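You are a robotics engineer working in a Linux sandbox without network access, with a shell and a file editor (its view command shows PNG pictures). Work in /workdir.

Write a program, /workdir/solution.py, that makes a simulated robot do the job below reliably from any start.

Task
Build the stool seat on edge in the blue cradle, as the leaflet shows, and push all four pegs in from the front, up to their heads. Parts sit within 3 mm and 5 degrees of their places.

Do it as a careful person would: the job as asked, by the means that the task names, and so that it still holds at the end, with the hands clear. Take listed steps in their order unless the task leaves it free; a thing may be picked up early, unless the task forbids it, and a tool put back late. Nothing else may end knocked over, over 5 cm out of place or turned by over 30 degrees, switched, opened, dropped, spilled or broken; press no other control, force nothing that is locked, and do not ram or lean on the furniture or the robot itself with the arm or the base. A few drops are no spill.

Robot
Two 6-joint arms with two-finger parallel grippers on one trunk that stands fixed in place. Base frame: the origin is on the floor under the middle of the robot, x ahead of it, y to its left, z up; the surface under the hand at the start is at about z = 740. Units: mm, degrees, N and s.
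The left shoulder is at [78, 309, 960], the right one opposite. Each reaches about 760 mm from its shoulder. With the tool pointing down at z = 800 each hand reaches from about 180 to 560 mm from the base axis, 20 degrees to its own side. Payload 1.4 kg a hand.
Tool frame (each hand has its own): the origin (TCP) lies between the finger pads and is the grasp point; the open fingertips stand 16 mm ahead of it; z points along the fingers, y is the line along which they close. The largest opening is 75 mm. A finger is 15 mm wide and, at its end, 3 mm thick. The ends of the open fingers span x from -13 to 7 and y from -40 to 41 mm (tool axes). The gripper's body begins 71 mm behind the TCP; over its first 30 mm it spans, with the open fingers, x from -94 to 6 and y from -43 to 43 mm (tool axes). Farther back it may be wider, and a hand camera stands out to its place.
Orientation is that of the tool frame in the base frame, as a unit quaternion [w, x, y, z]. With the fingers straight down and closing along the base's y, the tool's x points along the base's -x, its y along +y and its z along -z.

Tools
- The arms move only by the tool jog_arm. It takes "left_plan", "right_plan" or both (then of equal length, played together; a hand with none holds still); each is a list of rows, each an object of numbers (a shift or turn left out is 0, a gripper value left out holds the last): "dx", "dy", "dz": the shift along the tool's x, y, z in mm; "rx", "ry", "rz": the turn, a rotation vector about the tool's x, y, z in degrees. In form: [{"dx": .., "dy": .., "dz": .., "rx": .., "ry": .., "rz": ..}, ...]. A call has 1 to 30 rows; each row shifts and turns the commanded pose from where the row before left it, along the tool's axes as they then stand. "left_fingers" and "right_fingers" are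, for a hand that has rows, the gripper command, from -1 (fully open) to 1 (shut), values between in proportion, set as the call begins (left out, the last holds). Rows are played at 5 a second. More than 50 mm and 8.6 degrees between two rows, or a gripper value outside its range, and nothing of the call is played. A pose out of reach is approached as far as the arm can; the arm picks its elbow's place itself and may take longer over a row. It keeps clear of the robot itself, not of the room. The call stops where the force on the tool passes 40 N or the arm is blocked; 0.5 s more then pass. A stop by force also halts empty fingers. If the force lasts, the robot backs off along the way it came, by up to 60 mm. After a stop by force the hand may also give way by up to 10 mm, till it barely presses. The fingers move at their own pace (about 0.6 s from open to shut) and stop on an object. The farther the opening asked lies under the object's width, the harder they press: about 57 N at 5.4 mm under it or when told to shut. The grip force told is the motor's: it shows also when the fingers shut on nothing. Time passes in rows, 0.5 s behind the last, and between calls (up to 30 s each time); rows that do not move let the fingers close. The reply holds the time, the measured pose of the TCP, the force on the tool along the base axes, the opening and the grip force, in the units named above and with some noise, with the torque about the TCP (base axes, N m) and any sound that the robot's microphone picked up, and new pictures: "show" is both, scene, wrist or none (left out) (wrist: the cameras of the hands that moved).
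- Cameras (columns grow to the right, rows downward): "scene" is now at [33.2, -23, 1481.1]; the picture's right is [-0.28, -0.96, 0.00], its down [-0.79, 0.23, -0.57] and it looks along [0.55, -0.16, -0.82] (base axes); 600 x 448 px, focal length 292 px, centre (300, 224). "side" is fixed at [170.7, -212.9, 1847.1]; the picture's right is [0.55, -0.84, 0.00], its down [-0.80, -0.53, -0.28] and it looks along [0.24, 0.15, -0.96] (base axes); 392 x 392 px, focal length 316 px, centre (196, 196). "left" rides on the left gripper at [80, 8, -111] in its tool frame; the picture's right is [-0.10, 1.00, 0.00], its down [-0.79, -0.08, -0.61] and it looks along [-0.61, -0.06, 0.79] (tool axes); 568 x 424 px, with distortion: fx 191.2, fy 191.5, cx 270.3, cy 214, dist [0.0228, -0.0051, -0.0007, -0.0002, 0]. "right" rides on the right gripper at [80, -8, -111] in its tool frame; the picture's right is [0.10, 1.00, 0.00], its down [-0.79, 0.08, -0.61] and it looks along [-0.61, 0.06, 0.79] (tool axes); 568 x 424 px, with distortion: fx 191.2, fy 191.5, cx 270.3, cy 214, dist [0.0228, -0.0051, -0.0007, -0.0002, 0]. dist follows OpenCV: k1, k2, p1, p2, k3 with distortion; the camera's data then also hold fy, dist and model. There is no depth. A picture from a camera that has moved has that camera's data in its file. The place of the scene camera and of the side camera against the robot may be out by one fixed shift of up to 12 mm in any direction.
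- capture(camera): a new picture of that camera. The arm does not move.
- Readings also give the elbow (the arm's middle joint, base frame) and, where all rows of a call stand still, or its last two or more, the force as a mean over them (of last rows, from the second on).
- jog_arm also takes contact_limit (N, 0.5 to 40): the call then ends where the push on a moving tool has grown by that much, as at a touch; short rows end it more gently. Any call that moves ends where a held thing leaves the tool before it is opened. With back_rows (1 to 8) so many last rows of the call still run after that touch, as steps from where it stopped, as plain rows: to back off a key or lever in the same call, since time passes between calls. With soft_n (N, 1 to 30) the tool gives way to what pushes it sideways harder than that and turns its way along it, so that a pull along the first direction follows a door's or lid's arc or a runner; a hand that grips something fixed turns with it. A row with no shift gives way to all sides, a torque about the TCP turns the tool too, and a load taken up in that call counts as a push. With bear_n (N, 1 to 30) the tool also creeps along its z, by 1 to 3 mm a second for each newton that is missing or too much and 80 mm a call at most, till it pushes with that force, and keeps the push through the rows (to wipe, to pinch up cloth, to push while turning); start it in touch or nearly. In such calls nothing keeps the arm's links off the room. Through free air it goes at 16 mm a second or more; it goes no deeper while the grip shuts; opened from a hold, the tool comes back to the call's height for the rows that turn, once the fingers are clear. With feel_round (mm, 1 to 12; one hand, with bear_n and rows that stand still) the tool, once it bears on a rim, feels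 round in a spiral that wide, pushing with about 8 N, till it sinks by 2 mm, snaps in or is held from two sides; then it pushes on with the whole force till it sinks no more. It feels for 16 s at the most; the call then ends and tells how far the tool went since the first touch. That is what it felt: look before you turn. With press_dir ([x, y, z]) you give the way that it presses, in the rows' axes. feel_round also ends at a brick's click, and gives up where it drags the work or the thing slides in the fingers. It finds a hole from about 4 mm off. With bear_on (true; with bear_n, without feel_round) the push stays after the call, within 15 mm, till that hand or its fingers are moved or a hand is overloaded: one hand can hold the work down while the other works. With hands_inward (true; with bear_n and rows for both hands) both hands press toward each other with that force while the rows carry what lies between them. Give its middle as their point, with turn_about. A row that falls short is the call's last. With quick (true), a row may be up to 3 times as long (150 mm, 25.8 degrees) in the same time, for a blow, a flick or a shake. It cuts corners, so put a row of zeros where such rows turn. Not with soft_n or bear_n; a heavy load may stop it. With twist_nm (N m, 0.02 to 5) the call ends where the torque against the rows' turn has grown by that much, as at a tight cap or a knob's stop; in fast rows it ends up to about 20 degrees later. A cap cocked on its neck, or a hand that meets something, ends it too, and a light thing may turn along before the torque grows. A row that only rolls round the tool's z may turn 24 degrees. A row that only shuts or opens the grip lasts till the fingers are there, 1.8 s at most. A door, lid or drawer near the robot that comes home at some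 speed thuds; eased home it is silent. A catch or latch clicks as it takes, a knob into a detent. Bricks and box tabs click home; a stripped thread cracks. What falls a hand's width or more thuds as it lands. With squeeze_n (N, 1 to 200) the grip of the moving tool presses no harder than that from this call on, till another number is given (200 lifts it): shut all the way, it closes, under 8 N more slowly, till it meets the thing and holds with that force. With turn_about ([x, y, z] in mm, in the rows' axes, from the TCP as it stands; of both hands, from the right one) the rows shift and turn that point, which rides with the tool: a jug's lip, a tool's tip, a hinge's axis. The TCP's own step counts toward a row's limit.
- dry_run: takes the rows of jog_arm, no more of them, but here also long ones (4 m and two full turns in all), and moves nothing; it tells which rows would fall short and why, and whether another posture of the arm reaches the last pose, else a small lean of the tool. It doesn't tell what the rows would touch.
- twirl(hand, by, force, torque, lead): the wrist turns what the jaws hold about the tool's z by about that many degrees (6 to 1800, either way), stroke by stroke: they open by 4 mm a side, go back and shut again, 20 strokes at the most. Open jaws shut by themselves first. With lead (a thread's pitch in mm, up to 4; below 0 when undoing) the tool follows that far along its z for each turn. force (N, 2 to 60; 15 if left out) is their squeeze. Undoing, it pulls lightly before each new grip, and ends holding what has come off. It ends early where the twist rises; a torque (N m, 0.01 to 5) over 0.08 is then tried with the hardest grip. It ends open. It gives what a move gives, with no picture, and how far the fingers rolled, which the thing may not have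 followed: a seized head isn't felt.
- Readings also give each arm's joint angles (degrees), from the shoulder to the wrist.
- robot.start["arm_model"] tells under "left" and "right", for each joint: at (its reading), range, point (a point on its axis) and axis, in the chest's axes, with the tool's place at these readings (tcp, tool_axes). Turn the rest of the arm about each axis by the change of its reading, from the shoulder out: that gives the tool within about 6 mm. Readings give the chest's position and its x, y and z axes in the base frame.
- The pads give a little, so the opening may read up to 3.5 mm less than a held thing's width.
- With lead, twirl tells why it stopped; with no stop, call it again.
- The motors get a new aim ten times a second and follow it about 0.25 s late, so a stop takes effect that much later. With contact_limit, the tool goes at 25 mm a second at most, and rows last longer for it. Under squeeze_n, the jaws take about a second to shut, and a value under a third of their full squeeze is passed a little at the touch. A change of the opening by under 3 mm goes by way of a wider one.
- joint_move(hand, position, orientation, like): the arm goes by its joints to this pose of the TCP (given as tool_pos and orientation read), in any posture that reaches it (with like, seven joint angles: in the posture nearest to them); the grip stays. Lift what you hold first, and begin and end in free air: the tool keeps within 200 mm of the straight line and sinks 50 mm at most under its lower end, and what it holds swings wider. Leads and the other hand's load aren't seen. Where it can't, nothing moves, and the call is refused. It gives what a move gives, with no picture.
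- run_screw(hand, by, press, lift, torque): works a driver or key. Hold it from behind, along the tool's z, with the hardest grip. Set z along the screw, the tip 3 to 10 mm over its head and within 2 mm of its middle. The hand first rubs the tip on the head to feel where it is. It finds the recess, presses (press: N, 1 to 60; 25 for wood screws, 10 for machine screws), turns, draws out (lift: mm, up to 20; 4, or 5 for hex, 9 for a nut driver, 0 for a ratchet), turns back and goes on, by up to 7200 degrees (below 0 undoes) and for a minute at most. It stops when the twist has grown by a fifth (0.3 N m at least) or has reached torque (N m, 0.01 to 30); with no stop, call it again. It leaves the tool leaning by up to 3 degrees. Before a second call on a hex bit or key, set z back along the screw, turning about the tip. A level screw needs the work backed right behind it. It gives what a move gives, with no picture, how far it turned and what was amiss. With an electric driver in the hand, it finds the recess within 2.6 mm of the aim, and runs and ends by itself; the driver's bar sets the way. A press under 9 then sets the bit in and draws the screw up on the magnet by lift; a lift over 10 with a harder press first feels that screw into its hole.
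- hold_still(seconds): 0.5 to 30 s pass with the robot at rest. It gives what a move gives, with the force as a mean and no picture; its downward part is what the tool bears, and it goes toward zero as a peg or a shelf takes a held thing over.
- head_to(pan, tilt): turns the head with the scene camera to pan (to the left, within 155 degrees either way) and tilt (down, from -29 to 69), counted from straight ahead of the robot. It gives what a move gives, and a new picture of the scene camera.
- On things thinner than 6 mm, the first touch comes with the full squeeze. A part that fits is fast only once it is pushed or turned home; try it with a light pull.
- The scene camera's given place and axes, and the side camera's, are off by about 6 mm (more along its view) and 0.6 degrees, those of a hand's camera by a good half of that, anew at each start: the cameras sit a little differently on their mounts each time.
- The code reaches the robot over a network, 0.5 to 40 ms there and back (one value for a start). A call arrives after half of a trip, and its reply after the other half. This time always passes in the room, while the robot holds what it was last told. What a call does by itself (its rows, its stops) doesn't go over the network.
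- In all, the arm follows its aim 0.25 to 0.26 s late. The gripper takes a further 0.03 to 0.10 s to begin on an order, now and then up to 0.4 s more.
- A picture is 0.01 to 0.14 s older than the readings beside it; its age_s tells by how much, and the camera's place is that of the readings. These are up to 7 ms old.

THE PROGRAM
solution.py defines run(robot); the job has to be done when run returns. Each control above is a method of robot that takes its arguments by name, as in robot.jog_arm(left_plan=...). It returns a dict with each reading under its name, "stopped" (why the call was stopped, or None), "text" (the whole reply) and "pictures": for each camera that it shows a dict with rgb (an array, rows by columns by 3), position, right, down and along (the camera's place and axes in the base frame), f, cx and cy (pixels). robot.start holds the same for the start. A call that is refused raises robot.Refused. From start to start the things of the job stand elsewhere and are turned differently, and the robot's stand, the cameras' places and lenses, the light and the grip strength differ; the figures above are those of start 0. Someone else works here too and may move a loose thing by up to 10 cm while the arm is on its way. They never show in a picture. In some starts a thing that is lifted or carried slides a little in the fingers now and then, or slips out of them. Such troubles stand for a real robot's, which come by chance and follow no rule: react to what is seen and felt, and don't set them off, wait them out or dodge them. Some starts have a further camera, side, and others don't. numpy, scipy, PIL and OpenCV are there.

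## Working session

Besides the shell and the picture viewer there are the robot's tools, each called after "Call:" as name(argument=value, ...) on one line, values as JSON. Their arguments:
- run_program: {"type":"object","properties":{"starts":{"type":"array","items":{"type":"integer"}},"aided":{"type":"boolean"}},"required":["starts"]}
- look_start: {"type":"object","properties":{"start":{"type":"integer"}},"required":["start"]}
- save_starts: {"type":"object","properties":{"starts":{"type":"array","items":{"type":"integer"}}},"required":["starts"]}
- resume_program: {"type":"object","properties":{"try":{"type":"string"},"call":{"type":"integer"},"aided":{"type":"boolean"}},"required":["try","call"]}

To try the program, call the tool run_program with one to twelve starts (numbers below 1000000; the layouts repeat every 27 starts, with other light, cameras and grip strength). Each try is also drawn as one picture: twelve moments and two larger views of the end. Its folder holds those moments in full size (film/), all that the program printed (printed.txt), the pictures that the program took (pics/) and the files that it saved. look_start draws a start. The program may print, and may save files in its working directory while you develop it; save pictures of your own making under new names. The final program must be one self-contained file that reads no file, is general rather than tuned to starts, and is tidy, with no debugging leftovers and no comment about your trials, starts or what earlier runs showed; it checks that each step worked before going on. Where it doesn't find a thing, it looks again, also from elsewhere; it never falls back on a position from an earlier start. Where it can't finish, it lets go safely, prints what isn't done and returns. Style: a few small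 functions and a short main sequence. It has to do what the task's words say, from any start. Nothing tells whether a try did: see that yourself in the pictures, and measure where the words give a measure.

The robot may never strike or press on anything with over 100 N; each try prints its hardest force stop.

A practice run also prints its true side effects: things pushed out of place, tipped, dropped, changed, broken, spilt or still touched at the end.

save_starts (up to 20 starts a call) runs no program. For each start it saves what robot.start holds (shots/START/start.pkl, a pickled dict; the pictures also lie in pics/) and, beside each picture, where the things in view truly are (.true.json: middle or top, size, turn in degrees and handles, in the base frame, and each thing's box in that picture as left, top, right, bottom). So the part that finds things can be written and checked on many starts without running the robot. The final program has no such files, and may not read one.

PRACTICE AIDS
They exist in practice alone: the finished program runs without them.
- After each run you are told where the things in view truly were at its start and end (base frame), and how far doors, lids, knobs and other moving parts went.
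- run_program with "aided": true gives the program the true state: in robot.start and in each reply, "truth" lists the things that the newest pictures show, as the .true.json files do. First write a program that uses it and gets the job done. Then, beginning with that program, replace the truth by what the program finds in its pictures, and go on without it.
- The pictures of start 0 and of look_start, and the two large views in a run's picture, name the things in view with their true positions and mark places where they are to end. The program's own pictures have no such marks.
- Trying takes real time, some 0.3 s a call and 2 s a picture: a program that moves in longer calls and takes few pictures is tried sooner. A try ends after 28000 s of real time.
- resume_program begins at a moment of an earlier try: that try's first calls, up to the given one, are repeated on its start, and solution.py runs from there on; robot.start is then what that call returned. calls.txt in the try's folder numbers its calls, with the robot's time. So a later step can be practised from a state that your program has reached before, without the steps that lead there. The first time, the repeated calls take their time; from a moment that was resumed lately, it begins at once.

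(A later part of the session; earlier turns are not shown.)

```bash
cd /workdir; cat src/g_grasps.py src/h_steps.py
```

```text
# ---------------------------------------------------------------- choosing grasps

STANDBY = 22  # how far before its opening a part is first looked at
AWKWARD = 2.5  # a strain that is worth a hand-over


class Grasp:
    """A pose T of the tool in a part's axes, the width it holds, how little it is liked and its opening before."""

    def __init__(self, T, width, cost, gape=None):
        self.T, self.width, self.cost, self.gape = T, width, cost, gape or min(OPEN, width + 26)


def leaning(back, up, lean):
    """The tool at a point of the x-z plane, closing along y, its fingers leaning from down toward +x."""
    return shift(-back, 0, up) @ turn(y=180 - lean)


# A peg can't be picked up in these grasps, only be taken from the other hand.
FLAT = [Grasp(leaning(21.5, 7.5, lean), 14, 9, 40) for lean in (62, 64)]
GRASPS = {
    RAIL: [Grasp(side @ leaning(back, 21 - width / 2 - max(lean - 40, 0) / 10 if width > 24 else 5 - max(lean - 40, 0) / 10, lean), width,
                 abs(lean - 20) / 30 + abs(back - 5) / 30 + (width > 24))
           for side, width in ((turn(z=90), 24), (turn(y=90) @ turn(z=90), 30))
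           for lean in (-20, 0, 20, 35, 48, 60, 70) for back in (-55, -20, 0, 20, 55)],
    SLAT: [Grasp(leaning(back, up - 109, lean), 54, abs(lean - 68) / 10 + abs(up - 86) / 20 + abs(back - 4) / 5)
           for lean, up in ((68, 86), (63, 84), (68, 96), (74, 98), (80, 122)) for back in (4, 8, 12.5)],
    PEG: [Grasp(T, 14, cost + (48 - gape) / 10, gape) for gape in (48, 35, 25) for T, cost in
          [(leaning(20.5, up, lean), abs(lean - 45) / 8) for lean, up in ((45, 12), (38, 12.5), (52, 11), (25, 13))]
          + [(shift(x=-11.5) @ turn(z=heading) @ leaning(lean / 3.5, 12, lean), 4)
             for heading, lean in ((0, 0), (0, 20), (180, 0), (180, 25), (180, 45))]]
    + [Grasp(turn(z=90 * s) @ leaning(lean / 3.5, 12, lean), 45, 7, 62) for s in SIDES for lean in (0, 20, 40)]  # by its ends
    + [Grasp(leaning(-11.5, 10.5, 0), 6, 8, 32), Grasp(leaning(-17, 14.5, -30), 6, 8, 32)]  # by its shaft
    + FLAT,
}


def way_in(part_T, grasp, shape):
    """The direction in which the open hand comes up to a part."""
    if shape is SLAT and abs(part_T[2, 2]) > .7:
        return (part_T @ grasp.T)[:3, 2]
    return -UP


def way_out(bench, joint, T):
    """The shift that takes the hand at T off the part that it has put into a joint."""
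    return -60 * T[:3, 2] if joint in SLATS else -50 * bench.way(joint)


def strain(room, T, offsets, width):
    """How awkward the tool's pose T is, together with these shifts of it; infinite where it can't be."""
    q, worst = None, 0
    for offset in [np.zeros(3), *offsets]:
        q = room.arm.reach(shift(*offset) @ T, q)
        gap = -1 if q is None else room.clearance(q, width, load=False)
        if gap < 0 or room.arm.intrusion(q - room.arm.errors[OFFSET]) > room.slack:
            return np.inf
        worst = max(worst, max(0, 25 - room.arm.leeway(q)) / 10 + max(0, 55 - q[2], q[2] - 140) / 10 + max(0, 3 - gap) / 3)
    return worst


def least(options):
    """The cheapest of some (cost, ...) options, or None if all are impossible."""
    best = min(options, key=lambda option: option[0], default=None)
    return best if best and best[0] < np.inf else None


def stand_off(room, T, way, back, width):
    """A free pose about so far before T along the way; where the wrist is cramped, one that is higher and steeper."""
    poses = [shift(*back * (raised * UP - share * way)) @ T @ turn(y=raised * back / 3)
             for share, raised in ((1, 0), (.7, 0), (.7, .5), (.5, 0), (.5, .5))]
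    best = least((strain(room, P, [], width) + number / 2, P) for number, P in enumerate(poses))


def picks(bench, part, arm, grasps):
    """For each grasp that can pick the part up: its strain and the fitting one of the part's like poses."""
    foot = apply(inv(bench.cradle.T) @ part.T, part.shape.points)[:, 2].min()
    room = Room(bench, arm, floor=min(BOARD, foot), alone=True)

    def effort(T, grasp):
        way = way_in(T, grasp, part.shape)
        cost = strain(room, T @ grasp.T, (-12 * way, 45 * UP), grasp.gape)
        return np.inf if cost < np.inf and stand_off(room, T @ grasp.T, way, 90, grasp.gape) is None else cost

    found = {grasp: least((effort(T, grasp), T) for T in part.T @ SYMMETRIES[part.shape] if (T @ grasp.T)[2, 2] < -.03)
             for grasp in grasps}
    return {grasp: best for grasp, best in found.items() if best}


def placings(bench, joint, arm, grasps, slack=0):
    """For each grasp that can put a part into the joint: its strain and the part's like pose there."""
    seat = bench.seat(joint)
    room = Room(bench, arm, more=[(joint.shape, seat)], floor=0, alone=True, slack=slack)
    end = seat @ shift(*-min(slack, joint.enough / 2) * joint.axis)
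    back = -(joint.depth + STANDBY + 3 - 2 * slack) * bench.way(joint)
    found = {grasp: least((strain(room, T, [back, .6 * way_out(bench, joint, T)], grasp.width + 6), S)
                          for S in SYMMETRIES[joint.shape] for T in [end @ S @ grasp.T] if T[2, 2] < -.03) for grasp in grasps}
    return {grasp: best for grasp, best in found.items() if best}


def costs(found):
    return {grasp: cost + grasp.cost for grasp, (cost, _) in found.items()}


def fitting_grasps(bench, joint):
    """For each arm the costs of the grasps that fit the joint; with less to spare where none does."""
    for slack in (0, 4):
        fitting = {arm: costs(placings(bench, joint, arm, GRASPS[joint.shape], slack)) for arm in bench.arms}
        if any(fitting.values()):
            break
    return fitting


def meeting(bench, shape, giver, gives, takes):
    """The best (cost, giver's grasp, taker's grasp, the part's pose, its like pose) for a hand-over."""
    options, taker = [], bench.other(giver)
    rooms = [Room(bench, arm, alone=True) for arm in (giver, taker)]
    pairs = [(gives[give] + takes[take], give, take, S) for give in gives for take in takes for S in SYMMETRIES[shape]
             if hands_apart(shape, giver, give, taker, take, S)]
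    for cost, give, take, S in itertools.islice(itertools.cycle(sorted(pairs, key=lambda pair: pair[0])[:12]), 480):
        pointing = turn(z=RNG.uniform(10, 70) * np.sign(-giver.pivots[0, 1])) @ turn(y=RNG.uniform(100, 170))
        T = shift(*RNG.uniform((330, -90, 960), (430, 90, 1100))) @ pointing @ turn(z=RNG.uniform(-120, 120)) @ inv(give.T)
        cost += strain(rooms[1], T @ S @ take.T, [-60 * (T @ S @ take.T)[:3, 2]], take.gape)
        if cost < np.inf:
            options.append((cost + strain(rooms[0], T @ give.T, [-50 * (T @ give.T)[:3, 2]], give.gape), give, take, T, S))
    return least(options)


def hands_apart(shape, giver, give, taker, take, like):
    """Whether two hands can hold a part at once, the second grasp being meant for that like pose of it."""
    one = giver.hand_balls(give.width, give.T, fine=shape is PEG)[:, None]
    two = taker.hand_balls(take.width, like @ take.T, fine=shape is PEG)
    return (norm(one[..., :3] - two[:, :3], axis=2) - one[..., 3] - two[:, 3]).min() > (4.5 if shape is PEG else 12)


def vantage(bench, room, points, sight, distance):
    """A tool pose from which the hand's camera has the points in plain view, about along the sight line."""
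    arm, spot, options = room.arm, np.mean(points, 0), []
    heading = np.degrees(np.arctan2(*(spot - arm.pivots[0])[1::-1]))
    for _ in range(1500):
        R = turn(z=heading + RNG.normal() * 30) @ leaning(0, 0, RNG.uniform(-10, 100)) @ turn(z=RNG.normal() * 25)
        x, y, far = RNG.normal() * .3, RNG.uniform(-.7, -.1), RNG.uniform(1, 2)
        ray = (R @ arm.mount)[:3, :3] @ (x, y, 1) / norm((x, y, 1))
        T = shift(*spot - far * distance * ray - (R @ arm.mount)[:3, 3]) @ R
        options.append((4 * norm(ray - sight / norm(sight)) + 3 * (far - 1) + 1.5 * np.hypot(x, y + .35), T))
    other = bench.other(arm)
    blockers, best = bench.standing() + hand_bodies(other.T, other.width), (np.inf, None)
    for cost, T in sorted(options, key=lambda option: option[0]):
        if cost > best[0]:
            break
        q, camera = arm.reach(T), T @ arm.mount
        if q is not None and room.clearance(q, OPEN) > 20:
            x, y, z = apply(inv(camera), points).T
            lost = (np.abs(x) > 1.25 * z) | (np.abs(y) > z) | hidden(camera[:3, 3], points, blockers + hand_bodies(T, OPEN))
            best = least([best, (cost + strain(room, T, [], OPEN) + 6 * lost.mean(), T)]) or best
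    return best[1]


# ---------------------------------------------------------------- looking round

PARKED = np.array([-38, 4, 96, 78, 90, -30])


def park(bench, arm):
    """Folds an arm back beside the bench, where it is in the way of neither the other nor the head's sight."""
    if np.abs(arm.q - PARKED).max() > 12:
        arm.follow(Room(bench, arm).route(PARKED) if bench.cradle else np.linspace(arm.q, PARKED, 12)[1:])


def fit_mount(arm, picture):
    """Corrects the camera's place on the hand by where it sees the fingers."""
    view = View(picture)
    view.T = arm.mount
    fingers = Shape([], [((FINGER_OUTLINE + (0, arm.width / 2, 0)) * (1, s, 1), (1, 0, 0)) for s in SIDES], 1.5)
    fit = Fit(view, [(fingers, EYE)], arm.mount, spread(4, .3), guesses=400)
    if fit.quality > .55:
        arm.mount = inv(fit.move) @ arm.mount


def find_cradle(bench, view):
    """The pose in which a view shows the cradle, its front toward the robot; or None."""
    poses = candidates(view, CRADLE, EYE, [TABLE], lambda points: norm(points[:, :2], axis=1) < 900)[:3]
    poses = [T @ turn(z=180 * (T[:2, 0] @ T[:2, 3] < 0)) for T in poses] + ([bench.cradle.T] * 2 if bench.cradle else [])
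    fits = [(Fit(view, [(CRADLE, T), *((joint.shape, T @ joint.T) for joint in bench.built)], T,
                 spread(6, 6, 8, .5, .5, 1.5)), T) for T in poses]
    log('cradle', [round(fit.quality, 2) for fit, T in fits])  #dbg
    best = least((-fit.quality, fit.move @ T) for fit, T in fits if fit.quality > (.55 if bench.cradle else .62))


def overview(bench):
    """Turns the head till it sees the cradle. Gives that view, set right by the cradle."""
    pan, tilt = bench.robot.start['head pan, tilt']
    for aside, lower in ((0, 0), (-20, 5), (20, -5), (-60, 0), (60, 0)):
        view = View(bench.robot.head_to(pan=pan + aside, tilt=min(tilt + lower, 68))['pictures']['scene'])
        view.blockers = bench.hands()
        seen = find_cradle(bench, view)
        if seen is not None:
            x, y, _, _, _, yaw = untwist(seen)
            T = shift(x, y, TABLE) @ turn(z=yaw)
            if not bench.cradle or norm(untwist(inv(bench.cradle.T) @ T) * (1, 1, 1, 0, 0, 5)) > 30:
                bench.cradle = Part(CRADLE, T)
            view.T = bench.cradle.T @ inv(seen) @ view.T
            return view
    raise Setback('the cradle is not to be seen')


def study_cradle(bench, arm):
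    """Calibrates an arm by looking at the cradle from several sides."""
    for height, lean, heading, roll in ((210, 25, 1, 0), (130, 45, .3, 25), (150, 30, .8, -40), (100, 55, .7, 0)):
        towards = bench.cradle.T[:2, 3] - arm.pivots[0, :2]
        facing = shift(*bench.cradle.T[:3, 3]) @ turn(z=heading * np.degrees(np.arctan2(towards[1], towards[0])))
        T = next((T for back in (50, 90, 20, 130, 170, 210) for T in [facing @ leaning(back, height, lean) @ turn(z=roll)]
                  if strain(Room(bench, arm, floor=60), T, [], OPEN) < 2), None)
        if T is not None:
            travel(bench, arm, T)
            bench.view(arm)
    if not arm.errors.any():
        raise Setback(f'the {arm.name} camera does not find the cradle')


def look_at(bench, room, points, sight, distance):
    """Takes a hand's camera to where it sees the points, if there is such a place in its room."""
    arm = room.arm
    if arm.width < OPEN - 5:
        arm.fingers(OPEN)
    for _ in range(2):
        T = vantage(bench, room, points, sight, distance)
        with contextlib.suppress(Setback):
            if T is not None:
                travel(bench, arm, T)
                return True
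    return False


def survey(bench):
    """Finds the loose parts anew: with the head, then with the hands' cameras, from further sides if need be."""
    for arm in bench.arms:
        park(bench, arm)
    views = [overview(bench)]
    take_stock(bench, views)
    for number, (arm, y) in enumerate(zip(bench.arms * 3, (230, -310, 100, -150, 380, -420))):
        if number > (1 if bench.setbacks < 2 else 3) and not any(map(bench.missing, SYMMETRIES)):
            break
        park(bench, bench.other(arm))
        if not arm.errors.any():
            study_cradle(bench, arm)
        points = apply(bench.cradle.T, [(x, y + aside, 25) for x in (-120, 0, 120) for aside in (-100, -30, 30, 100)])
        sight = bench.cradle.T[:3, :3] @ (.35, RNG.normal() * .15 * (number > 1) + .2 * (number == 0), -1)
        floor = BOARD + 210 * (bench.missing(SLAT) > 0)  # a slat that is not found yet may stand anywhere
        if look_at(bench, Room(bench, arm, floor=floor), points, sight, 320):
            views.append(bench.view(arm))
        if number:
            take_stock(bench, views)
    bench.surveyed = True
    print('survey', len(views), *sorted(f"{'rsp'[[RAIL, SLAT, PEG].index(p.shape)]}{p.score:.2f}" for p in bench.loose))  #dbg


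# ---------------------------------------------------------------- picking, handing over, laying down

def sight(bench, arm, part, wary=False):
    """Looks whether a part is still about where it was; if wary, its edges alone don't prove that it is there."""
    view = bench.view(arm)
    found = bench.refit(view, part) and not (wary and likeness(bench, view, part)[0] < .12)
    log('sight', found, round(likeness(bench, view, part)[0], 2), part.T[:3, 3], np.sqrt(np.diag(part.cov)))  #dbg
    return found


def close_on(bench, arm, part, grasp, way, halts):
    """Brings the open hand round a part, guided by its camera at halts so far before it, and shuts it."""
    arm.fingers(grasp.gape)
    part.cov = part.cov + resting(part.shape) * np.diag((1, 1, .1, .3, .3, 1))
    for back in halts:
        T = stand_off(Room(bench, arm), part.T @ grasp.T, way, back, arm.width)
        if T is None:
            raise Setback('the part cannot be reached')
        travel(bench, arm, T)
        if not sight(bench, arm, part, wary=back > 50 and part.shape is not PEG):
            raise Setback('the part is not where it was')
    arm.way_out = -55 * way
    for _ in range(3):
        arm.settle(part.T @ grasp.T, way)
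        sight(bench, arm, part)  # from so near it may not show well; the fingers will tell
        miss = untwist(inv(part.T @ grasp.T) @ arm.T)
        log('miss', miss.round(1))  #dbg
        if norm(miss[:3] * (1, .6, 1)) < 2.7 and norm(miss[3:]) < 2:
            break
    arm.fingers(0)
    if not -5 < arm.width - grasp.width < 2.5:
        raise Setback(f'the fingers closed to {arm.width:.0f} mm, not on the part')
    arm.held, arm.grip, arm.grip_cov = part, between_pads(inv(arm.T) @ part.T), spread(1.5, .6, 1.5, 2.5, 1, 1)


def between_pads(grip):
    """A part's pose in the tool's axes once the pads have centred and squared it."""
    normal = grip[:3, np.argmax(np.abs(grip[1, :3]))]
    grip = turn(*np.degrees(np.cross(normal * np.sign(normal[1]), (0, 1, 0)))) @ grip
    return shift(y=-grip[1, 3]) @ grip


def track_load(bench, arm, view, doubt=0):
    """Corrects the pose of the part in a hand by a view, and tells whether it shows; it may have slid in the fingers.

    The other hand's camera is in doubt about this arm: that share of the correction is laid on the work instead.
    """
    down = np.r_[arm.T[2, :3] * (1, 0, 1), 0, 0, 0] * min(12, arm.held.shape.size / 6)
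    covs = arm.grip_cov + [spread(.4, .2, .4, .4, .7, .3), spread(3, 1, 3, 1.5, 7, 1.5) + np.outer(down, down)]
    fits = [PartFit(view, arm.held.shape, arm.T @ arm.grip, arm.T, cov + doubt, bench.standing(), 400) for cov in covs]
    slid = int(fits[1].weight > .7 * fits[0].weight and fits[1].quality > fits[0].quality + .06)
    fit, cov = fits[slid], covs[slid]
    note(view, 'SLID' if slid else 'held', fit, [(arm.held.shape, fit.raw)], bench.standing())  #dbg
    if fit.found:
        gain = cov @ inv(cov + doubt)
        arm.grip, arm.grip_cov = twist(gain @ fit.twist) @ arm.grip, cov - gain @ (cov + doubt - fit.cov) @ gain.T
        bench.sway = arm.T @ arm.grip @ inv(fit.T) @ bench.sway
    return fit.found


def pick(bench, arm, part, grasp, T):
    """Picks a part up; T is the one of its like poses that the grasp is meant for."""
    park(bench, bench.other(arm))
    part.T = T
    close_on(bench, arm, part, grasp, way_in(T, grasp, part.shape), (90, 40))
    bench.loose.remove(part)
    arm.way_out = 45 * UP
    arm.leave()
    track_load(bench, arm, bench.view(arm))
    log('picked', untwist(arm.grip @ grasp.T).round(1))  #dbg


def let_go(bench, arm, way_out):
    arm.relax()
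    width, arm.held, arm.way_out = arm.width + (11 if arm.held.shape is SLAT else 18), None, way_out
    arm.fingers(width)
    if not arm.leave():
        park(bench, arm)


def hand_over(bench, giver, take, T, like):
    """Holds the part out at T; the other hand takes it, and the first one lets go."""
    part, taker = giver.held, bench.other(giver)
    park(bench, taker)
    travel(bench, giver, T @ inv(giver.grip))
    track_load(bench, giver, bench.view(giver))
    part.T, part.cov, giver.held = giver.T @ giver.grip @ like, spread(3, 1.5), None
    bench.loose.append(part)
    try:
        close_on(bench, taker, part, take, (part.T @ take.T)[:3, 2], [45])
    finally:
        bench.loose.remove(part)
        giver.held = part
    taker.way_out = None
    giver.relax()
    giver.held, giver.way_out = None, -50 * giver.T[:3, 2]
    giver.fingers(giver.width + 30)
    giver.leave()
    track_load(bench, taker, bench.view(taker))
    log('taken', untwist(taker.grip @ take.T).round(1))  #dbg
    park(bench, giver)


def lay_down(bench, arm, fitting):
    """Lays the held part on the bench, if possible so that it can be picked up in one of the fitting grasps."""
    part, room, options = arm.held, Room(bench, arm, floor=0, alone=True, slack=4), []
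    things = Room(bench, arm, floor=-50)
    rests = [rest for _, shape, rest in RESTS if shape is part.shape]
    for attempt in range(4000):
        drop = max(0, attempt / 40 - 50)  # for a grasp that keeps the part from being set right down
        place = shift(*RNG.uniform((-150, -330), (60, 330))) @ turn(z=RNG.uniform(0, 360)) @ rests[RNG.integers(len(rests))]
        x, y, _ = apply(place, part.shape.points).T
        bare = np.abs(y).max() < 135
        T = bench.cradle.T @ shift(z=drop + (1 if bare else BOARD)) @ place
        if x.min() < -175 or things.gap(with_radius(apply(T, part.shape.points[::5]), 0)) < 20:
            continue
        best = least((strain(room, T @ S @ inv(arm.grip), [45 * UP], arm.width + 12), T @ S)
                     for S in SYMMETRIES[part.shape] if (T @ S @ inv(arm.grip))[2, 2] < -.3)
        if best:
            again = [cost + fitting[hand][grasp] for hand in bench.arms
                     for grasp, (cost, _) in picks(bench, Part(part.shape, T), hand, fitting[hand]).items()]
            options.append((best[0] + drop + 3 * (not bare) + min([20, *again]), best[1]))
        if len(options) > 40:
            break
    if not options:
        raise Setback('there is no room to lay the part down')
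    T = least(options)[1]
    log('lay', least(options)[0], untwist(inv(bench.cradle.T) @ T))  #dbg
    park(bench, bench.other(arm))
    travel(bench, arm, shift(z=35) @ T @ inv(arm.grip))
    track_load(bench, arm, bench.view(arm))
    arm.way_out = 45 * UP
    arm.settle(T @ inv(arm.grip), -UP)
    part.T, part.cov = T, resting(part.shape)
    bench.loose.append(part)
    let_go(bench, arm, 55 * UP)


def takings(shape, giver, taker, fitting):
    """The grasps in which to take a part over: those that fit the joint, or else such that it can be handed back."""
    if shape is PEG:
        return fitting[taker] if {*fitting[giver], *fitting[taker]} <= {*FLAT} else {}
    return fitting[taker] or {grasp: grasp.cost + 3 for grasp in GRASPS[shape] if any(
        hands_apart(shape, taker, grasp, giver, last, S) for last in fitting[giver] for S in SYMMETRIES[shape])}


def best_pick(bench, shape, fitting):
    """The arm, part, grasp and like pose to pick with: straight for the joint, else for a hand-over, else anyhow."""
    found = {(arm, part): picks(bench, part, arm, GRASPS[shape]) for arm in bench.arms for part in bench.loose if part.shape is shape}
    best = least((cost + fitting[arm][grasp], arm, part, grasp) for (arm, part), some in found.items()
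                 for grasp, (cost, _) in some.items() if grasp in fitting[arm])
    if not best or best[0] > AWKWARD + 2:
        plans = {(arm, part): meeting(bench, shape, arm, costs(some), takings(shape, arm, bench.other(arm), fitting))
                 for (arm, part), some in found.items()}
        best = least([(plan[0], *key, plan[1]) for key, plan in plans.items() if plan] + [best or (np.inf,)])
    best = best or least((cost, *key, grasp) for key, some in found.items() for grasp, cost in costs(some).items())
    if not best:
        raise Setback('no such part is within reach')
    log('pick', round(best[0], 1), best[1].name, best[2].T[:3, 3], untwist(best[3].T))  #dbg
    return *best[1:], found[best[1:3]][best[3]][1]


def fetch(bench, joint):
    """Gets a part into a hand so that it can be put into the joint. Gives that arm."""
    shape, fitting = joint.shape, fitting_grasps(bench, joint)
    for _ in range(5):
        if not bench.loads():
            if not bench.surveyed:
                survey(bench)
            pick(bench, *best_pick(bench, shape, fitting))
        arm = next(arm for arm in bench.arms if arm.held)
        held = Grasp(inv(arm.grip), arm.width, 0)
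        placing = placings(bench, joint, arm, [held], slack=4)
        effort, like = placing.get(held, (np.inf, None))
        plan = effort > AWKWARD and meeting(bench, shape, arm, {held: 0}, takings(shape, arm, bench.other(arm), fitting))
        log('effort', round(effort, 1), plan and round(plan[0], 1))  #dbg
        if placing and not (plan and plan[0] < effort + 1):
            arm.grip = arm.grip @ inv(like)
            return arm
        if plan:
            hand_over(bench, arm, *plan[2:])
        else:
            lay_down(bench, arm, fitting)
    raise Setback('the part could not be got into a fitting grasp')
```

```bash
cd /workdir; cat src/i_joining.py; cat dev/dbg.py
```

```text
# ---------------------------------------------------------------- putting in

SEARCH = 1.6 * np.array([(0, 0), (0, 0), (1, 0), (-1, 0), (0, 1), (0, -1)])  # where to try, beside an opening as it is seen


def watch(bench, joint, arm):
    """Takes a hand's camera to where it sees the joint well. Tells whether there is such a place."""
    seat, room = bench.seat(joint), Room(bench, arm)
    room.balls = np.vstack([room.balls + np.r_[ahead * bench.way(joint), 5] for ahead in (0, 28, 56)])  # the other's stroke
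    points = np.vstack([joint.tips - back * joint.axis for back in (joint.depth + 1, 40, 60)])
    if joint.shape is RAIL:
        sight = (1, 0, .33 if joint is TOP else -.6)
        return look_at(bench, room, apply(seat, points - (13, 0, 0)), seat[:3, :3] @ sight, 190)
    side = np.sign(apply(inv(seat), arm.pivots[0])[1])
    return look_at(bench, room, apply(seat, points), seat[:3, :3] @ (.5, -side, -.4), 160)


def view_work(bench, joint, arm):
    """A new view from a hand's camera, and how the parts that a joint goes into have swayed, if they show."""
    bench.sway = EYE
    view = bench.view(arm, steady=TOP not in joint.hosts)
    A = adjoint(inv(arm.T) @ bench.seat(BOTTOM))
    play = spread(.7, .7, .2, .1, 2.5 if TOP in joint.hosts else 1 if joint is TOP else .5, .3)
    fit = bench.fit(view, joint.hosts or [bench.cradle], arm.T, arm.doubt() + A @ play @ A.T)
    return view, fit.move if fit.found else None


def observe(bench, joint, arm, eyes):
    """Looks at the held part and the work. Gives how far it has to go, how far it is off, and the work's lean."""
    looks = [(eye, *view_work(bench, joint, eye)) for eye in eyes]
    sways, seen = [sway for _, _, sway in looks if sway is not None], False
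    if not sways:
        raise Setback('the work is not to be seen in its place')
    bench.sway = sways[0]
    for eye, view, sway in looks:
        if eye is arm:
            seen |= track_load(bench, arm, view)
        elif sway is not None:
            view.T = bench.sway @ inv(sway) @ view.T
            seen |= track_load(bench, arm, view, arm.doubt() + (spread(1.2, .6) if arm in eyes else spread(4, 1)))
        log('    ', eye.name[0], untwist(inv(bench.seat(joint)) @ arm.T @ arm.grip).round(1), np.round(bench.offset(joint, arm.T @ arm.grip), 1), 'sway', None if sway is None else untwist(inv(bench.cradle.T @ joint.T) @ sway @ bench.cradle.T @ joint.T).round(1)[[0, 1, 2, 4]])  #dbg
    if not seen:
        raise Setback('the part is not to be seen in the hand')
    return *bench.offset(joint, arm.T @ arm.grip), norm(untwist(sways[-1])[3:])


def short_of(bench, joint, arm, togo, offset=0):
    """The pose of the tool that leaves its part so far short of the seat, and by the offset beside it."""
    return bench.seat(joint) @ shift(*offset - togo * joint.axis) @ inv(arm.grip)


def line_up(bench, joint, arm, eyes):
    """Brings the held part to rest right before its opening, where arm and grip are measured anew."""
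    for attempt in range(5):
        arm.settle(short_of(bench, joint, arm, joint.depth + 7), bench.way(joint))
        if observe(bench, joint, arm, eyes)[1] < 2 + attempt / 2:
            return
    raise Setback('the part cannot be lined up')


def push_in(bench, joint, arm, eyes, offset):
    """Runs the held part into its opening and pushes it on, step by step. Gives how far it then has to go."""
    togo, stalls, force = joint.depth - 1.5, 0, 0 if TOP in joint.hosts else 1.5 if joint in PEGS else 2.5
    arm.settle(short_of(bench, joint, arm, joint.depth + 3, offset), bench.way(joint), beyond=10)
    for _ in range(12):
        before, (togo, aside, lean) = togo, observe(bench, joint, arm, eyes)
        stalls = stalls + 1 if before - togo < 1.5 else 0
        log('  push', round(togo, 1), stalls, 'aside', round(aside, 1), offset, truth_near(bench, joint))  #dbg
        entered = togo < joint.depth - (3.5 if joint in PEGS else 1.2)
        astray = stalls > 0 and togo > joint.caught and aside > 2.2 + norm(offset)
        missed = togo > joint.depth + 1.5 or stalls > 1 and not entered or astray
        stuck = stalls > (0 if togo < joint.caught - 4 else 3) or lean > 3.5
        if togo < joint.enough or missed or stuck:
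            break
        arm.advance(short_of(bench, joint, arm, max(togo - 8, joint.enough - 4), offset))
        if stalls and force and entered:
            arm.shove(min(stalls, 2) * force * bench.way(joint), apply(arm.T @ arm.grip, joint.tips.mean(0)))
    return togo


def gauge(bench, joint, eye):
    """Measures how far the part in a joint has yet to go. Tells whether it shows well enough for that."""
    view, sway = view_work(bench, joint, eye)
    if sway is None:
        return False
    bench.sway, along = sway, np.r_[joint.axis, 0, 0, 0]
    play, others = spread(.35, .3 + 60 / joint.shape.size) + 25 * np.outer(along, along), bench.standing(joint)
    poses = [bench.seat(joint) @ shift(*-togo * joint.axis) for togo in (0, max(bench.built[joint], 8))]
    fit = max((PartFit(view, joint.shape, T, T @ shift(*.6 * joint.tips.mean(0)), play, others) for T in poses),
              key=lambda fit: fit.quality)
    note(view, 'gauge', fit, [(joint.shape, fit.raw)], others)  #dbg
    sure = fit.found and along @ fit.cov @ along < 2.5
    if sure:
        bench.built[joint] = bench.offset(joint, fit.T)[0]
    log('  gauge', eye.name, round(bench.offset(joint, fit.T)[0], 1), 'sd', np.sqrt(along @ fit.cov @ along).round(2), untwist(inv(bench.seat(joint)) @ fit.T).round(1), truth_near(bench, joint))  #dbg
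    bench.sway = EYE
    return sure


def insert(bench, joint):
    """Fetches a part, lines it up, pushes it into the joint and lets go."""
    arm = fetch(bench, joint)
    other = bench.other(arm)
    park(bench, other)
    travel(bench, arm, short_of(bench, joint, arm, joint.depth + STANDBY))
    eyes = [arm]
    if joint is not BOTTOM and watch(bench, joint, other):
        eyes = [other] if joint is TOP else [arm, other]
    arm.way_out = -35 * bench.way(joint)
    observe(bench, joint, arm, eyes)
    for offset in SEARCH @ np.eye(3)[joint.axis == 0]:
        line_up(bench, joint, arm, eyes)
        togo = push_in(bench, joint, arm, eyes, offset)
        if togo < joint.caught:
            bench.built[joint] = max(togo, 2 * joint.home)
            let_go(bench, arm, way_out(bench, joint, arm.T))
            if joint not in PEGS:  # these are always pressed home
                gauge(bench, joint, eyes[-1])
            return
    raise Setback('the part did not go in')


def prodding(bench, joint):
    """The arm and the tool's pose that set the shut fingertips on the part's back, when it is home."""
    back = {PEG: (-22.5, 0, 0), SLAT: (0, 0, 109), RAIL: (0, RNG.choice(SIDES) * PITCH / 2, 15)}[joint.shape]
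    spot, corner = bench.seat(joint) @ shift(*back), shift(12 if joint.shape is PEG else -7, 0, -16)
    poses = [(abs(heading) / 20 + abs(lean - 55) / 10, spot @ turn(z=heading) @ leaning(0, 0, lean) @ corner)
             for heading in (0, -20, 20) for lean in (55, 48, 62)]
    rooms = [Room(bench, arm, floor=0, but=[joint], alone=True) for arm in bench.arms]
    best = least((cost + strain(room, T, [-45 * bench.way(joint)], 0) + norm((room.arm.T - T)[:3, 3]) / 200, room.arm, T)
                 for room in rooms for cost, T in poses)
    if not best:
        raise Setback('no hand reaches the part')
    return best[1:]


def look_again(bench, joint, arm):
    """Gauges a joint from other places. A part that doesn't show there counts as out of it if it is found elsewhere."""
    eye = bench.other(arm)
    if any(watch(bench, joint, eye) and gauge(bench, joint, eye) for _ in range(2)) or gauge(bench, joint, arm):
        return True
    togo = bench.built.pop(joint)
    with contextlib.suppress(Setback):
        survey(bench)
    if bench.missing(joint.shape):
        bench.built[joint] = togo
    return False


def press_home(bench, joint):
    """Presses a part that stands proud home with the fingertips, while the other hand watches."""
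    arm, T = prodding(bench, joint)
    eye, way, beyond = bench.other(arm), bench.way(joint), 8
    park(bench, eye)
    arm.fingers(0)
    travel(bench, arm, shift(*-(bench.built[joint] + 25) * way) @ T)
    sway = view_work(bench, joint, arm)[1]
    T = T if sway is None else sway @ T
    eye = eye if watch(bench, joint, eye) else arm
    gauge(bench, joint, eye)
    gaps = [bench.built[joint]]
    for _ in range(6):
        arm.way_out = -(25 + beyond) * way
        arm.settle(shift(*-(gaps[-1] + 4) * way) @ T, way, beyond=int(gaps[-1] + 4 + beyond))
        arm.leave()
        if not (gauge(bench, joint, eye) or look_again(bench, joint, arm)):
            raise Setback('the part is not to be seen in its joint')
        gaps.append(bench.built[joint])
        if gaps[-1] <= joint.home >= min(gaps[:-1]):  # it takes two looks to trust that
            return
        beyond = min(beyond + min(gaps) + 2, 22)
    if bench.built[joint] > joint.home:
        raise Setback('the part does not go home')


# ---------------------------------------------------------------- the job

PATIENCE = 20  # setbacks


def back_off(bench):
    """After a setback: notes what the hands still hold and takes them clear."""
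    bench.sway, bench.surveyed = EYE, False
    for arm in bench.arms:
        with contextlib.suppress(Setback):
            if arm.held:
                arm.fingers(0)
        if arm.width < EMPTY:
            arm.held = None
        with contextlib.suppress(Setback):
            if not arm.held and arm.way_out is not None:
                arm.fingers(arm.width + 20)
            if not arm.leave():
                park(bench, arm)


def unfinished(bench):
    return [joint for joint in JOINTS if bench.built.get(joint, np.inf) > joint.home]


def review(bench):
    """Gauges all pegs once more, for the work on one may have shaken another loose."""
    log('## review')  #dbg
    snap(bench)  #dbg
    for joint in sorted(PEGS, key=lambda joint: joint.T[1, 3]):
        idle = bench.arms[int(joint.T[1, 3] > 0)]
        park(bench, idle)
        look_again(bench, joint, idle)
    print('review', *(f'{bench.built.get(joint, 99):.1f}' for joint in PEGS), end='; ')  #dbg
    if unfinished(bench):
        raise Setback('a peg has come loose')


def build(bench):
    """Works through the joints in their order, and goes on after setbacks."""
    while bench.setbacks < PATIENCE:
        joint = next(iter(unfinished(bench)), None)
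        try:
            if not bench.cradle:
                survey(bench)
            if not joint:
                return review(bench)
            log('##', joint.name, bench.built.get(joint))  #dbg
            snap(bench)  #dbg
            (press_home if joint in bench.built else insert)(bench, joint)
            print(short(joint), f'{bench.built[joint]:.1f}', end='; ')  #dbg
        except (Setback, bench.robot.Refused) as why:
            print(f"{joint.name if joint else 'last check'}: {why}")
            log('!!', traceback.format_exc()[-900:])  #dbg
            bench.setbacks += 1
            back_off(bench)


def finish(bench):
    """Lays down what is still held, takes the hands clear and tells what isn't done."""
    for arm in bench.arms * 3:
        with contextlib.suppress(Setback, bench.robot.Refused):
            if arm.held:
                lay_down(bench, arm, dict.fromkeys(bench.arms, {}))
    for arm in bench.arms:
        with contextlib.suppress(Setback, bench.robot.Refused):
            if arm.held:
                let_go(bench, arm, 50 * UP)
            park(bench, arm)
    left = ', '.join(joint.name for joint in unfinished(bench))
    print(f'Not done: {left}.' if left else 'The seat is built and all four pegs are home.')


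def run(robot):
    bench = Bench(robot)
    for arm in bench.arms:
        fit_mount(arm, robot.start['pictures'][arm.name])
    build(bench)
    finish(bench)
import sys,pickle,os,time,atexit,traceback
np.set_printoptions(suppress=True,precision=2,linewidth=200)
DBG=dict(n=0,log=[],verbose=True)
def note(view,what,fit,bodies,others):
    if what=='part' and sys._getframe(2).f_code.co_name in('sightings','support'): return
    if not hasattr(view,'im'):
        DBG['n']+=1;view.n=DBG['n'];view.lines=0
        view.im=(255*cv2.resize(view.image[...,::-1],None,fx=2.5,fy=2.5,interpolation=cv2.INTER_CUBIC).clip(0,1)**.85).astype(np.uint8)
    nm={id(s):n for n,s in dict(RAIL=RAIL,SLAT=SLAT,PEG=PEG,CRADLE=CRADLE,SOCKET=SOCKET,PALM=PALM,F0=FINGERS[0],F1=FINGERS[1]).items()};enc=lambda B:[(nm.get(id(s)),T) for s,T in B]
    a=getattr(view,'arm',None)
    rec=dict(n=view.n,what=what,T=view.T,focal=view.focal,centre=view.centre,dist=view.distortion,bodies=enc(bodies),others=enc(others),blockers=enc(view.blockers),q=fit.quality,w=fit.weight,twist=fit.twist,cov=fit.cov)
    if view.lines==0: rec['jpg']=cv2.imencode('.png',view.raw)[1]
    if a: rec.update(arm=a.name,reading=a.reading,side=a.side,aim=a.aim,mount=a.mount,load=a.held is not None)
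    rec['truth']=DBG.get('truth')
    pickle.dump(rec,open('views.pkl','ab'))
    if what=='near': bodies=bodies[:0] or bodies
    col=dict(fixed=(0,255,0),part=(255,0,255),held=(255,0,0)).get(what,(0,0,255))
    for u in outline(view,bodies,others)[1]: cv2.circle(view.im,tuple(np.round(((u+.5)*2.5-.5)*16).astype(int)),12,col,-1,cv2.LINE_AA,4)
    t=f'{what} q{fit.quality:.2f} w{fit.weight:.0f} {fit.twist.round(1)}'
    cv2.putText(view.im,f'{view.n} '+t,(8,view.im.shape[0]-12-24*view.lines),0,.7,col,2);view.lines+=1
    os.makedirs('ov',exist_ok=True);cv2.imwrite(f'ov/{view.n:03d}.jpg',view.im,[1,90])
    open('fits.txt','a').write(f'{view.n} {t}\n')
def jlog(a,path,run,free):
    e=a.q-path[-1];J=a.chain(a.q)[2]
    pickle.dump(dict(arm=a.name,q=a.q,lead=a.aim-a.reading,side=a.side,run=run,free=free,e=e,n=len(path),last=path[-1]-path[-2] if len(path)>1 else 0*e,load=a.held is not None,J=J,T=a.T,f=a.robot.last[a.name+'_ft_force'],m=a.robot.last[a.name+'_torque']),open('joints.pkl','ab'))
    open('fits.txt','a').write(f'     {a.name[0]} e={e.round(2)} side={a.side.astype(int)} run={run.round(1)} -> {(a.T[:3,:3]@(J@e)[:3]).round(1)}\n')
class Spy:
    def __init__(s,r): s.r=r;s.start=r.start;s.Refused=r.Refused;s.n=0;s.last=r.start
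    def __getattr__(s,k):
        f=getattr(s.r,k)
        def g(**a):
            o=f(**a);s.n+=1;s.last=o;DBG['truth']=[(t['name'],t['centre'],t['yaw'],t['tilt']) for t in o.get('truth') or []]
            open('fits.txt','a').write(f'  call {s.n} {k} t={o.get("t")} {o.get("stopped") or ""} {[x for x in o if "sound" in x or "reach" in x or "hear" in x]} w={o.get("left_width")},{o.get("right_width")} {[o[x] for x in o if "sound" in x] or ""}\n')
            return o
        return g
def log(*a): print(*a,file=open('fits.txt','a'))
def snap(bench):
    r=bench.robot
    for o in [bench]+bench.arms: o.robot=None
    names={id(j):i for i,j in enumerate(JOINTS)};sh={id(s):n for n,s in dict(RAIL=RAIL,SLAT=SLAT,PEG=PEG,CRADLE=CRADLE,SOCKET=SOCKET).items()}
    class P(pickle.Pickler):
        def persistent_id(s,o): return ('J',names[id(o)]) if id(o) in names else ('S',sh[id(o)]) if id(o) in sh else ('C',o.__name__) if o is Bench or o is Arm or o is Part else None
    P(open(f'snap_{r.n}.pkl','wb')).dump(bench)
    for o in [bench]+bench.arms: o.robot=r
    log('SNAP call',r.n)
def unsnap(f,robot):
    class U(pickle.Unpickler):
        def persistent_load(s,k): return JOINTS[k[1]] if k[0]=='J' else globals()[k[1]]
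    b=U(open(f,'rb')).load();b.__dict__.setdefault('cants',dict.fromkeys(JOINTS,0))
    for o in [b]+b.arms: o.robot=robot
    for a,s in zip(b.arms,(1,-1)): a.__dict__.setdefault('lens',np.array([80,8*s,-111.]));a.__dict__.setdefault('berth',BERTH)
    return b
def truth_near(b,j):
    C=b.cradle.T;out=[]
    for n,c,yaw,tilt in DBG.get('truth') or []:
        k=n.split()[-1];l=apply(inv(C),c)
        if any(dict(rail=RAIL,slat=SLAT,peg=PEG).get(k) is x.shape and norm(l-x.T[:3,3])<45 for x in [j]+j.hosts[:1]): out.append(f'{k}{l.round().astype(int)}{tilt}')
    return ' '.join(out)

plain_run=run
def run(robot): plain_run(Spy(robot))
PATIENCE=6
def short(j): return ''.join(w[0] for w in j.name.split() if w not in('of','the'))
```

```bash
cd /workdir; cat runs/061_start109/printed.txt; echo; grep -n -A14 '^!!' runs/061_start109/fits.txt | cut -c1-160 | head -120
```

```text
survey 4 p0.37 p0.38 p0.48 p0.57 r0.62 r0.71 s0.56 s0.66 s0.68
br 1.4; ls 1.2; ms 0.4; rs -0.6; top rail: the part is not where it was
survey 3 p0.48 p0.50 p0.55 p0.60 r0.78
top rail: the right hand does not reach far enough
top rail: the right hand does not reach far enough
top rail: the right hand does not reach far enough
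top rail: the right hand does not reach far enough
tr -0.5; survey 5 p0.45 p0.50 p0.52 p0.62
left peg of the top rail: the cradle has been moved
Not done: left peg of the top rail, right peg of the top rail, left peg of the bottom rail, right peg of the bottom rail.

526:!! Traceback (most recent call last):
527-  File "solution.py", line 1668, in build
528-    (press_home if joint in bench.built else insert)(bench, joint)
529-    ~~~~~~~~~~~~~~~~~~~~~~~~~~~~~~~~~~~~~~~~~~~~~~~~^^^^^^^^^^^^^^
530-  File "solution.py", line 1545, in insert
531-    arm = fetch(bench, joint)
532-  File "solution.py", line 1427, in fetch
533-    pick(bench, *best_pick(bench, shape, fitting))
534-    ~~~~^^^^^^^^^^^^^^^^^^^^^^^^^^^^^^^^^^^^^^^^^^
535-  File "solution.py", line 1322, in pick
536-    close_on(bench, arm, part, grasp, way_in(T, grasp, part.shape), (90, 40))
537-    ~~~~~~~~^^^^^^^^^^^^^^^^^^^^^^^^^^^^^^^^^^^^^^^^^^^^^^^^^^^^^^^^^^^^^^^^^
538-  File "solution.py", line 1278, in close_on
539-    raise Setback('the part is not where it was')
540-<run_path>.Setback: the part is not where it was
--
605:!! Traceback (most recent call last):
606-  File "solution.py", line 1668, in build
607-    (press_home if joint in bench.built else insert)(bench, joint)
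608-    ~~~~~~~~~~~~~~~~~~~~~~~~~~~~~~~~~~~~~~~~~~~~~~~~^^^^^^^^^^^^^^
609-  File "solution.py", line 1555, in insert
610-    line_up(bench, joint, arm, eyes)
611-    ~~~~~~~^^^^^^^^^^^^^^^^^^^^^^^^^
612-  File "solution.py", line 1498, in line_up
613-    arm.settle(short_of(bench, joint, arm, joint.depth + 7), bench.way(joint))
614-    ~~~~~~~~~~^^^^^^^^^^^^^^^^^^^^^^^^^^^^^^^^^^^^^^^^^^^^^^^^^^^^^^^^^^^^^^^^
615-  File "solution.py", line 618, in settle
616-    start = self.line(shift(*-run * way) @ goal)
617-  File "solution.py", line 598, in line
618-    raise Setback(f'the {self.name} hand does not reach far enough')
619-<run_path>.Setback: the right hand does not reach far enough
--
661:!! Traceback (most recent call last):
662-  File "solution.py", line 1668, in build
663-    (press_home if joint in bench.built else insert)(bench, joint)
664-    ~~~~~~~~~~~~~~~~~~~~~~~~~~~~~~~~~~~~~~~~~~~~~~~~^^^^^^^^^^^^^^
665-  File "solution.py", line 1556, in insert
666-    togo = push_in(bench, joint, arm, eyes, offset)
667-  File "solution.py", line 1507, in push_in
668-    arm.settle(short_of(bench, joint, arm, joint.depth + 3, offset), bench.way(joint), beyond=10)
669-    ~~~~~~~~~~^^^^^^^^^^^^^^^^^^^^^^^^^^^^^^^^^^^^^^^^^^^^^^^^^^^^^^^^^^^^^^^^^^^^^^^^^^^^^^^^^^^
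670-  File "solution.py", line 618, in settle
671-    start = self.line(shift(*-run * way) @ goal)
672-  File "solution.py", line 598, in line
673-    raise Setback(f'the {self.name} hand does not reach far enough')
674-<run_path>.Setback: the right hand does not reach far enough
675-
--
694:!! Traceback (most recent call last):
695-  File "solution.py", line 1668, in build
696-    (press_home if joint in bench.built else insert)(bench, joint)
697-    ~~~~~~~~~~~~~~~~~~~~~~~~~~~~~~~~~~~~~~~~~~~~~~~~^^^^^^^^^^^^^^
698-  File "solution.py", line 1555, in insert
699-    line_up(bench, joint, arm, eyes)
700-    ~~~~~~~^^^^^^^^^^^^^^^^^^^^^^^^^
701-  File "solution.py", line 1498, in line_up
702-    arm.settle(short_of(bench, joint, arm, joint.depth + 7), bench.way(joint))
703-    ~~~~~~~~~~^^^^^^^^^^^^^^^^^^^^^^^^^^^^^^^^^^^^^^^^^^^^^^^^^^^^^^^^^^^^^^^^
704-  File "solution.py", line 618, in settle
705-    start = self.line(shift(*-run * way) @ goal)
706-  File "solution.py", line 598, in line
707-    raise Setback(f'the {self.name} hand does not reach far enough')
708-<run_path>.Setback: the right hand does not reach far enough
--
729:!! Traceback (most recent call last):
730-  File "solution.py", line 1668, in build
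731-    (press_home if joint in bench.built else insert)(bench, joint)
732-    ~~~~~~~~~~~~~~~~~~~~~~~~~~~~~~~~~~~~~~~~~~~~~~~~^^^^^^^^^^^^^^
733-  File "solution.py", line 1555, in insert
734-    line_up(bench, joint, arm, eyes)
735-    ~~~~~~~^^^^^^^^^^^^^^^^^^^^^^^^^
736-  File "solution.py", line 1498, in line_up
737-    arm.settle(short_of(bench, joint, arm, joint.depth + 7), bench.way(joint))
738-    ~~~~~~~~~~^^^^^^^^^^^^^^^^^^^^^^^^^^^^^^^^^^^^^^^^^^^^^^^^^^^^^^^^^^^^^^^^
739-  File "solution.py", line 618, in settle
740-    start = self.line(shift(*-run * way) @ goal)
741-  File "solution.py", line 598, in line
742-    raise Setback(f'the {self.name} hand does not reach far enough')
743-<run_path>.Setback: the right hand does not reach far enough
--
875:!! n insert
876-    arm = fetch(bench, joint)
877-  File "solution.py", line 1427, in fetch
878-    pick(bench, *best_pick(bench, shape, fitting))
879-    ~~~~^^^^^^^^^^^^^^^^^^^^^^^^^^^^^^^^^^^^^^^^^^
880-  File "solution.py", line 1322, in pick
881-    close_on(bench, arm, part, grasp, way_in(T, grasp, part.shape), (90, 40))
882-    ~~~~~~~~^^^^^^^^^^^^^^^^^^^^^^^^^^^^^^^^^^^^^^^^^^^^^^^^^^^^^^^^^^^^^^^^^
883-  File "solution.py", line 1277, in close_on
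884-    if not sight(bench, arm, part, wary=back > 50 and part.shape is not PEG):
885-           ~~~~~^^^^^^^^^^^^^^^^^^^^^^^^^^^^^^^^^^^^^^^^^^^^^^^^^^^^^^^^^^^^
886-  File "solution.py", line 1262, in sight
887-    view = bench.view(arm)
888-  File "solution.py", line 759, in view
889-    self.check_cradle(view, fixed)
```

```bash
cd /workdir; cat runs/061_start165/printed.txt; echo; cat runs/061_start114/printed.txt; cat tmp/lg.sh; ls runs/061_start165
```

```text
survey 3 p0.40 p0.48 p0.49 p0.65 r0.47 r0.59 s0.51 s0.62 s0.63
bottom rail: the right arm stopped: stopped in row 22 (right hand): the arm was blocked; the commanded pose is now the measured one
br 0.1; survey 3 p0.44 p0.52 p0.54 p0.61 r0.57 s0.52 s0.63 s0.66
ls -0.6; ms 0.5; rs 0.8; tr -0.7; left peg of the top rail: the part is not where it was
survey 5 p0.46 p0.51 p0.57 p0.68
left peg of the top rail: the part did not go in
left peg of the top rail: the work is not to be seen in its place
left peg of the top rail: the right arm stopped: out of reach
left peg of the top rail: the work is not to be seen in its place
Not done: left peg of the top rail, right peg of the top rail, left peg of the bottom rail, right peg of the bottom rail.

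survey 3 p0.46 p0.50 p0.59 p0.69 r0.69 r0.85 s0.47 s0.66 s0.73
br 0.3; ls 1.9; ms 0.6; rs -0.1; top rail: the right hand does not reach far enough
top rail: the right hand does not reach far enough
top rail: the right hand does not reach far enough
tr -0.1; survey 5 p0.48 p0.56 p0.59 p0.72
lptr 7.6; lptr -0.4; rptr 8.5; rptr 0.2; lpbr 5.3; lpbr 0.4; rpbr 3.6; rpbr 0.3; review 1.8 0.1 0.4 1.8; last check: a peg has come loose
lptr 1.3; review -0.2 0.8 0.2 0.7; The seat is built and all four pegs are home.
#!/bin/bash
# lg.sh RUN [from-pattern] [n]  : condensed log
grep -v "^  call\|^     [lr] e=\|^[0-9]* part\|^    [ ~(a-z].*[a-z(]*(.*)$\|^ *File\|^ *[~^]*$\|^SNAP\|Traceback" /workdir/runs/$1/fits.txt | awk -v p="$2" '$0~p{f=1} f' | awk '/^[0-9]+ (fixed|near|held|SLID|gauge) /{ if($1!=n){printf "%s%s",(n?"\n":""),$1;n=$1}; printf " %s%s/%s",substr($2,1,1),substr($3,2),substr($4,2); next} {gsub(/  +/," ");printf " |%s",$0}' | cut -c1-${4:-230} | head -${3:-60}; echo
calls.txt
film
film.png
fits.txt
joints.pkl
ov
pics
printed.txt
snap_133.pkl
snap_171.pkl
snap_18.pkl
snap_201.pkl
snap_205.pkl
snap_290.pkl
snap_30.pkl
snap_300.pkl
snap_309.pkl
snap_56.pkl
snap_96.pkl
solution.py
views.pkl
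```

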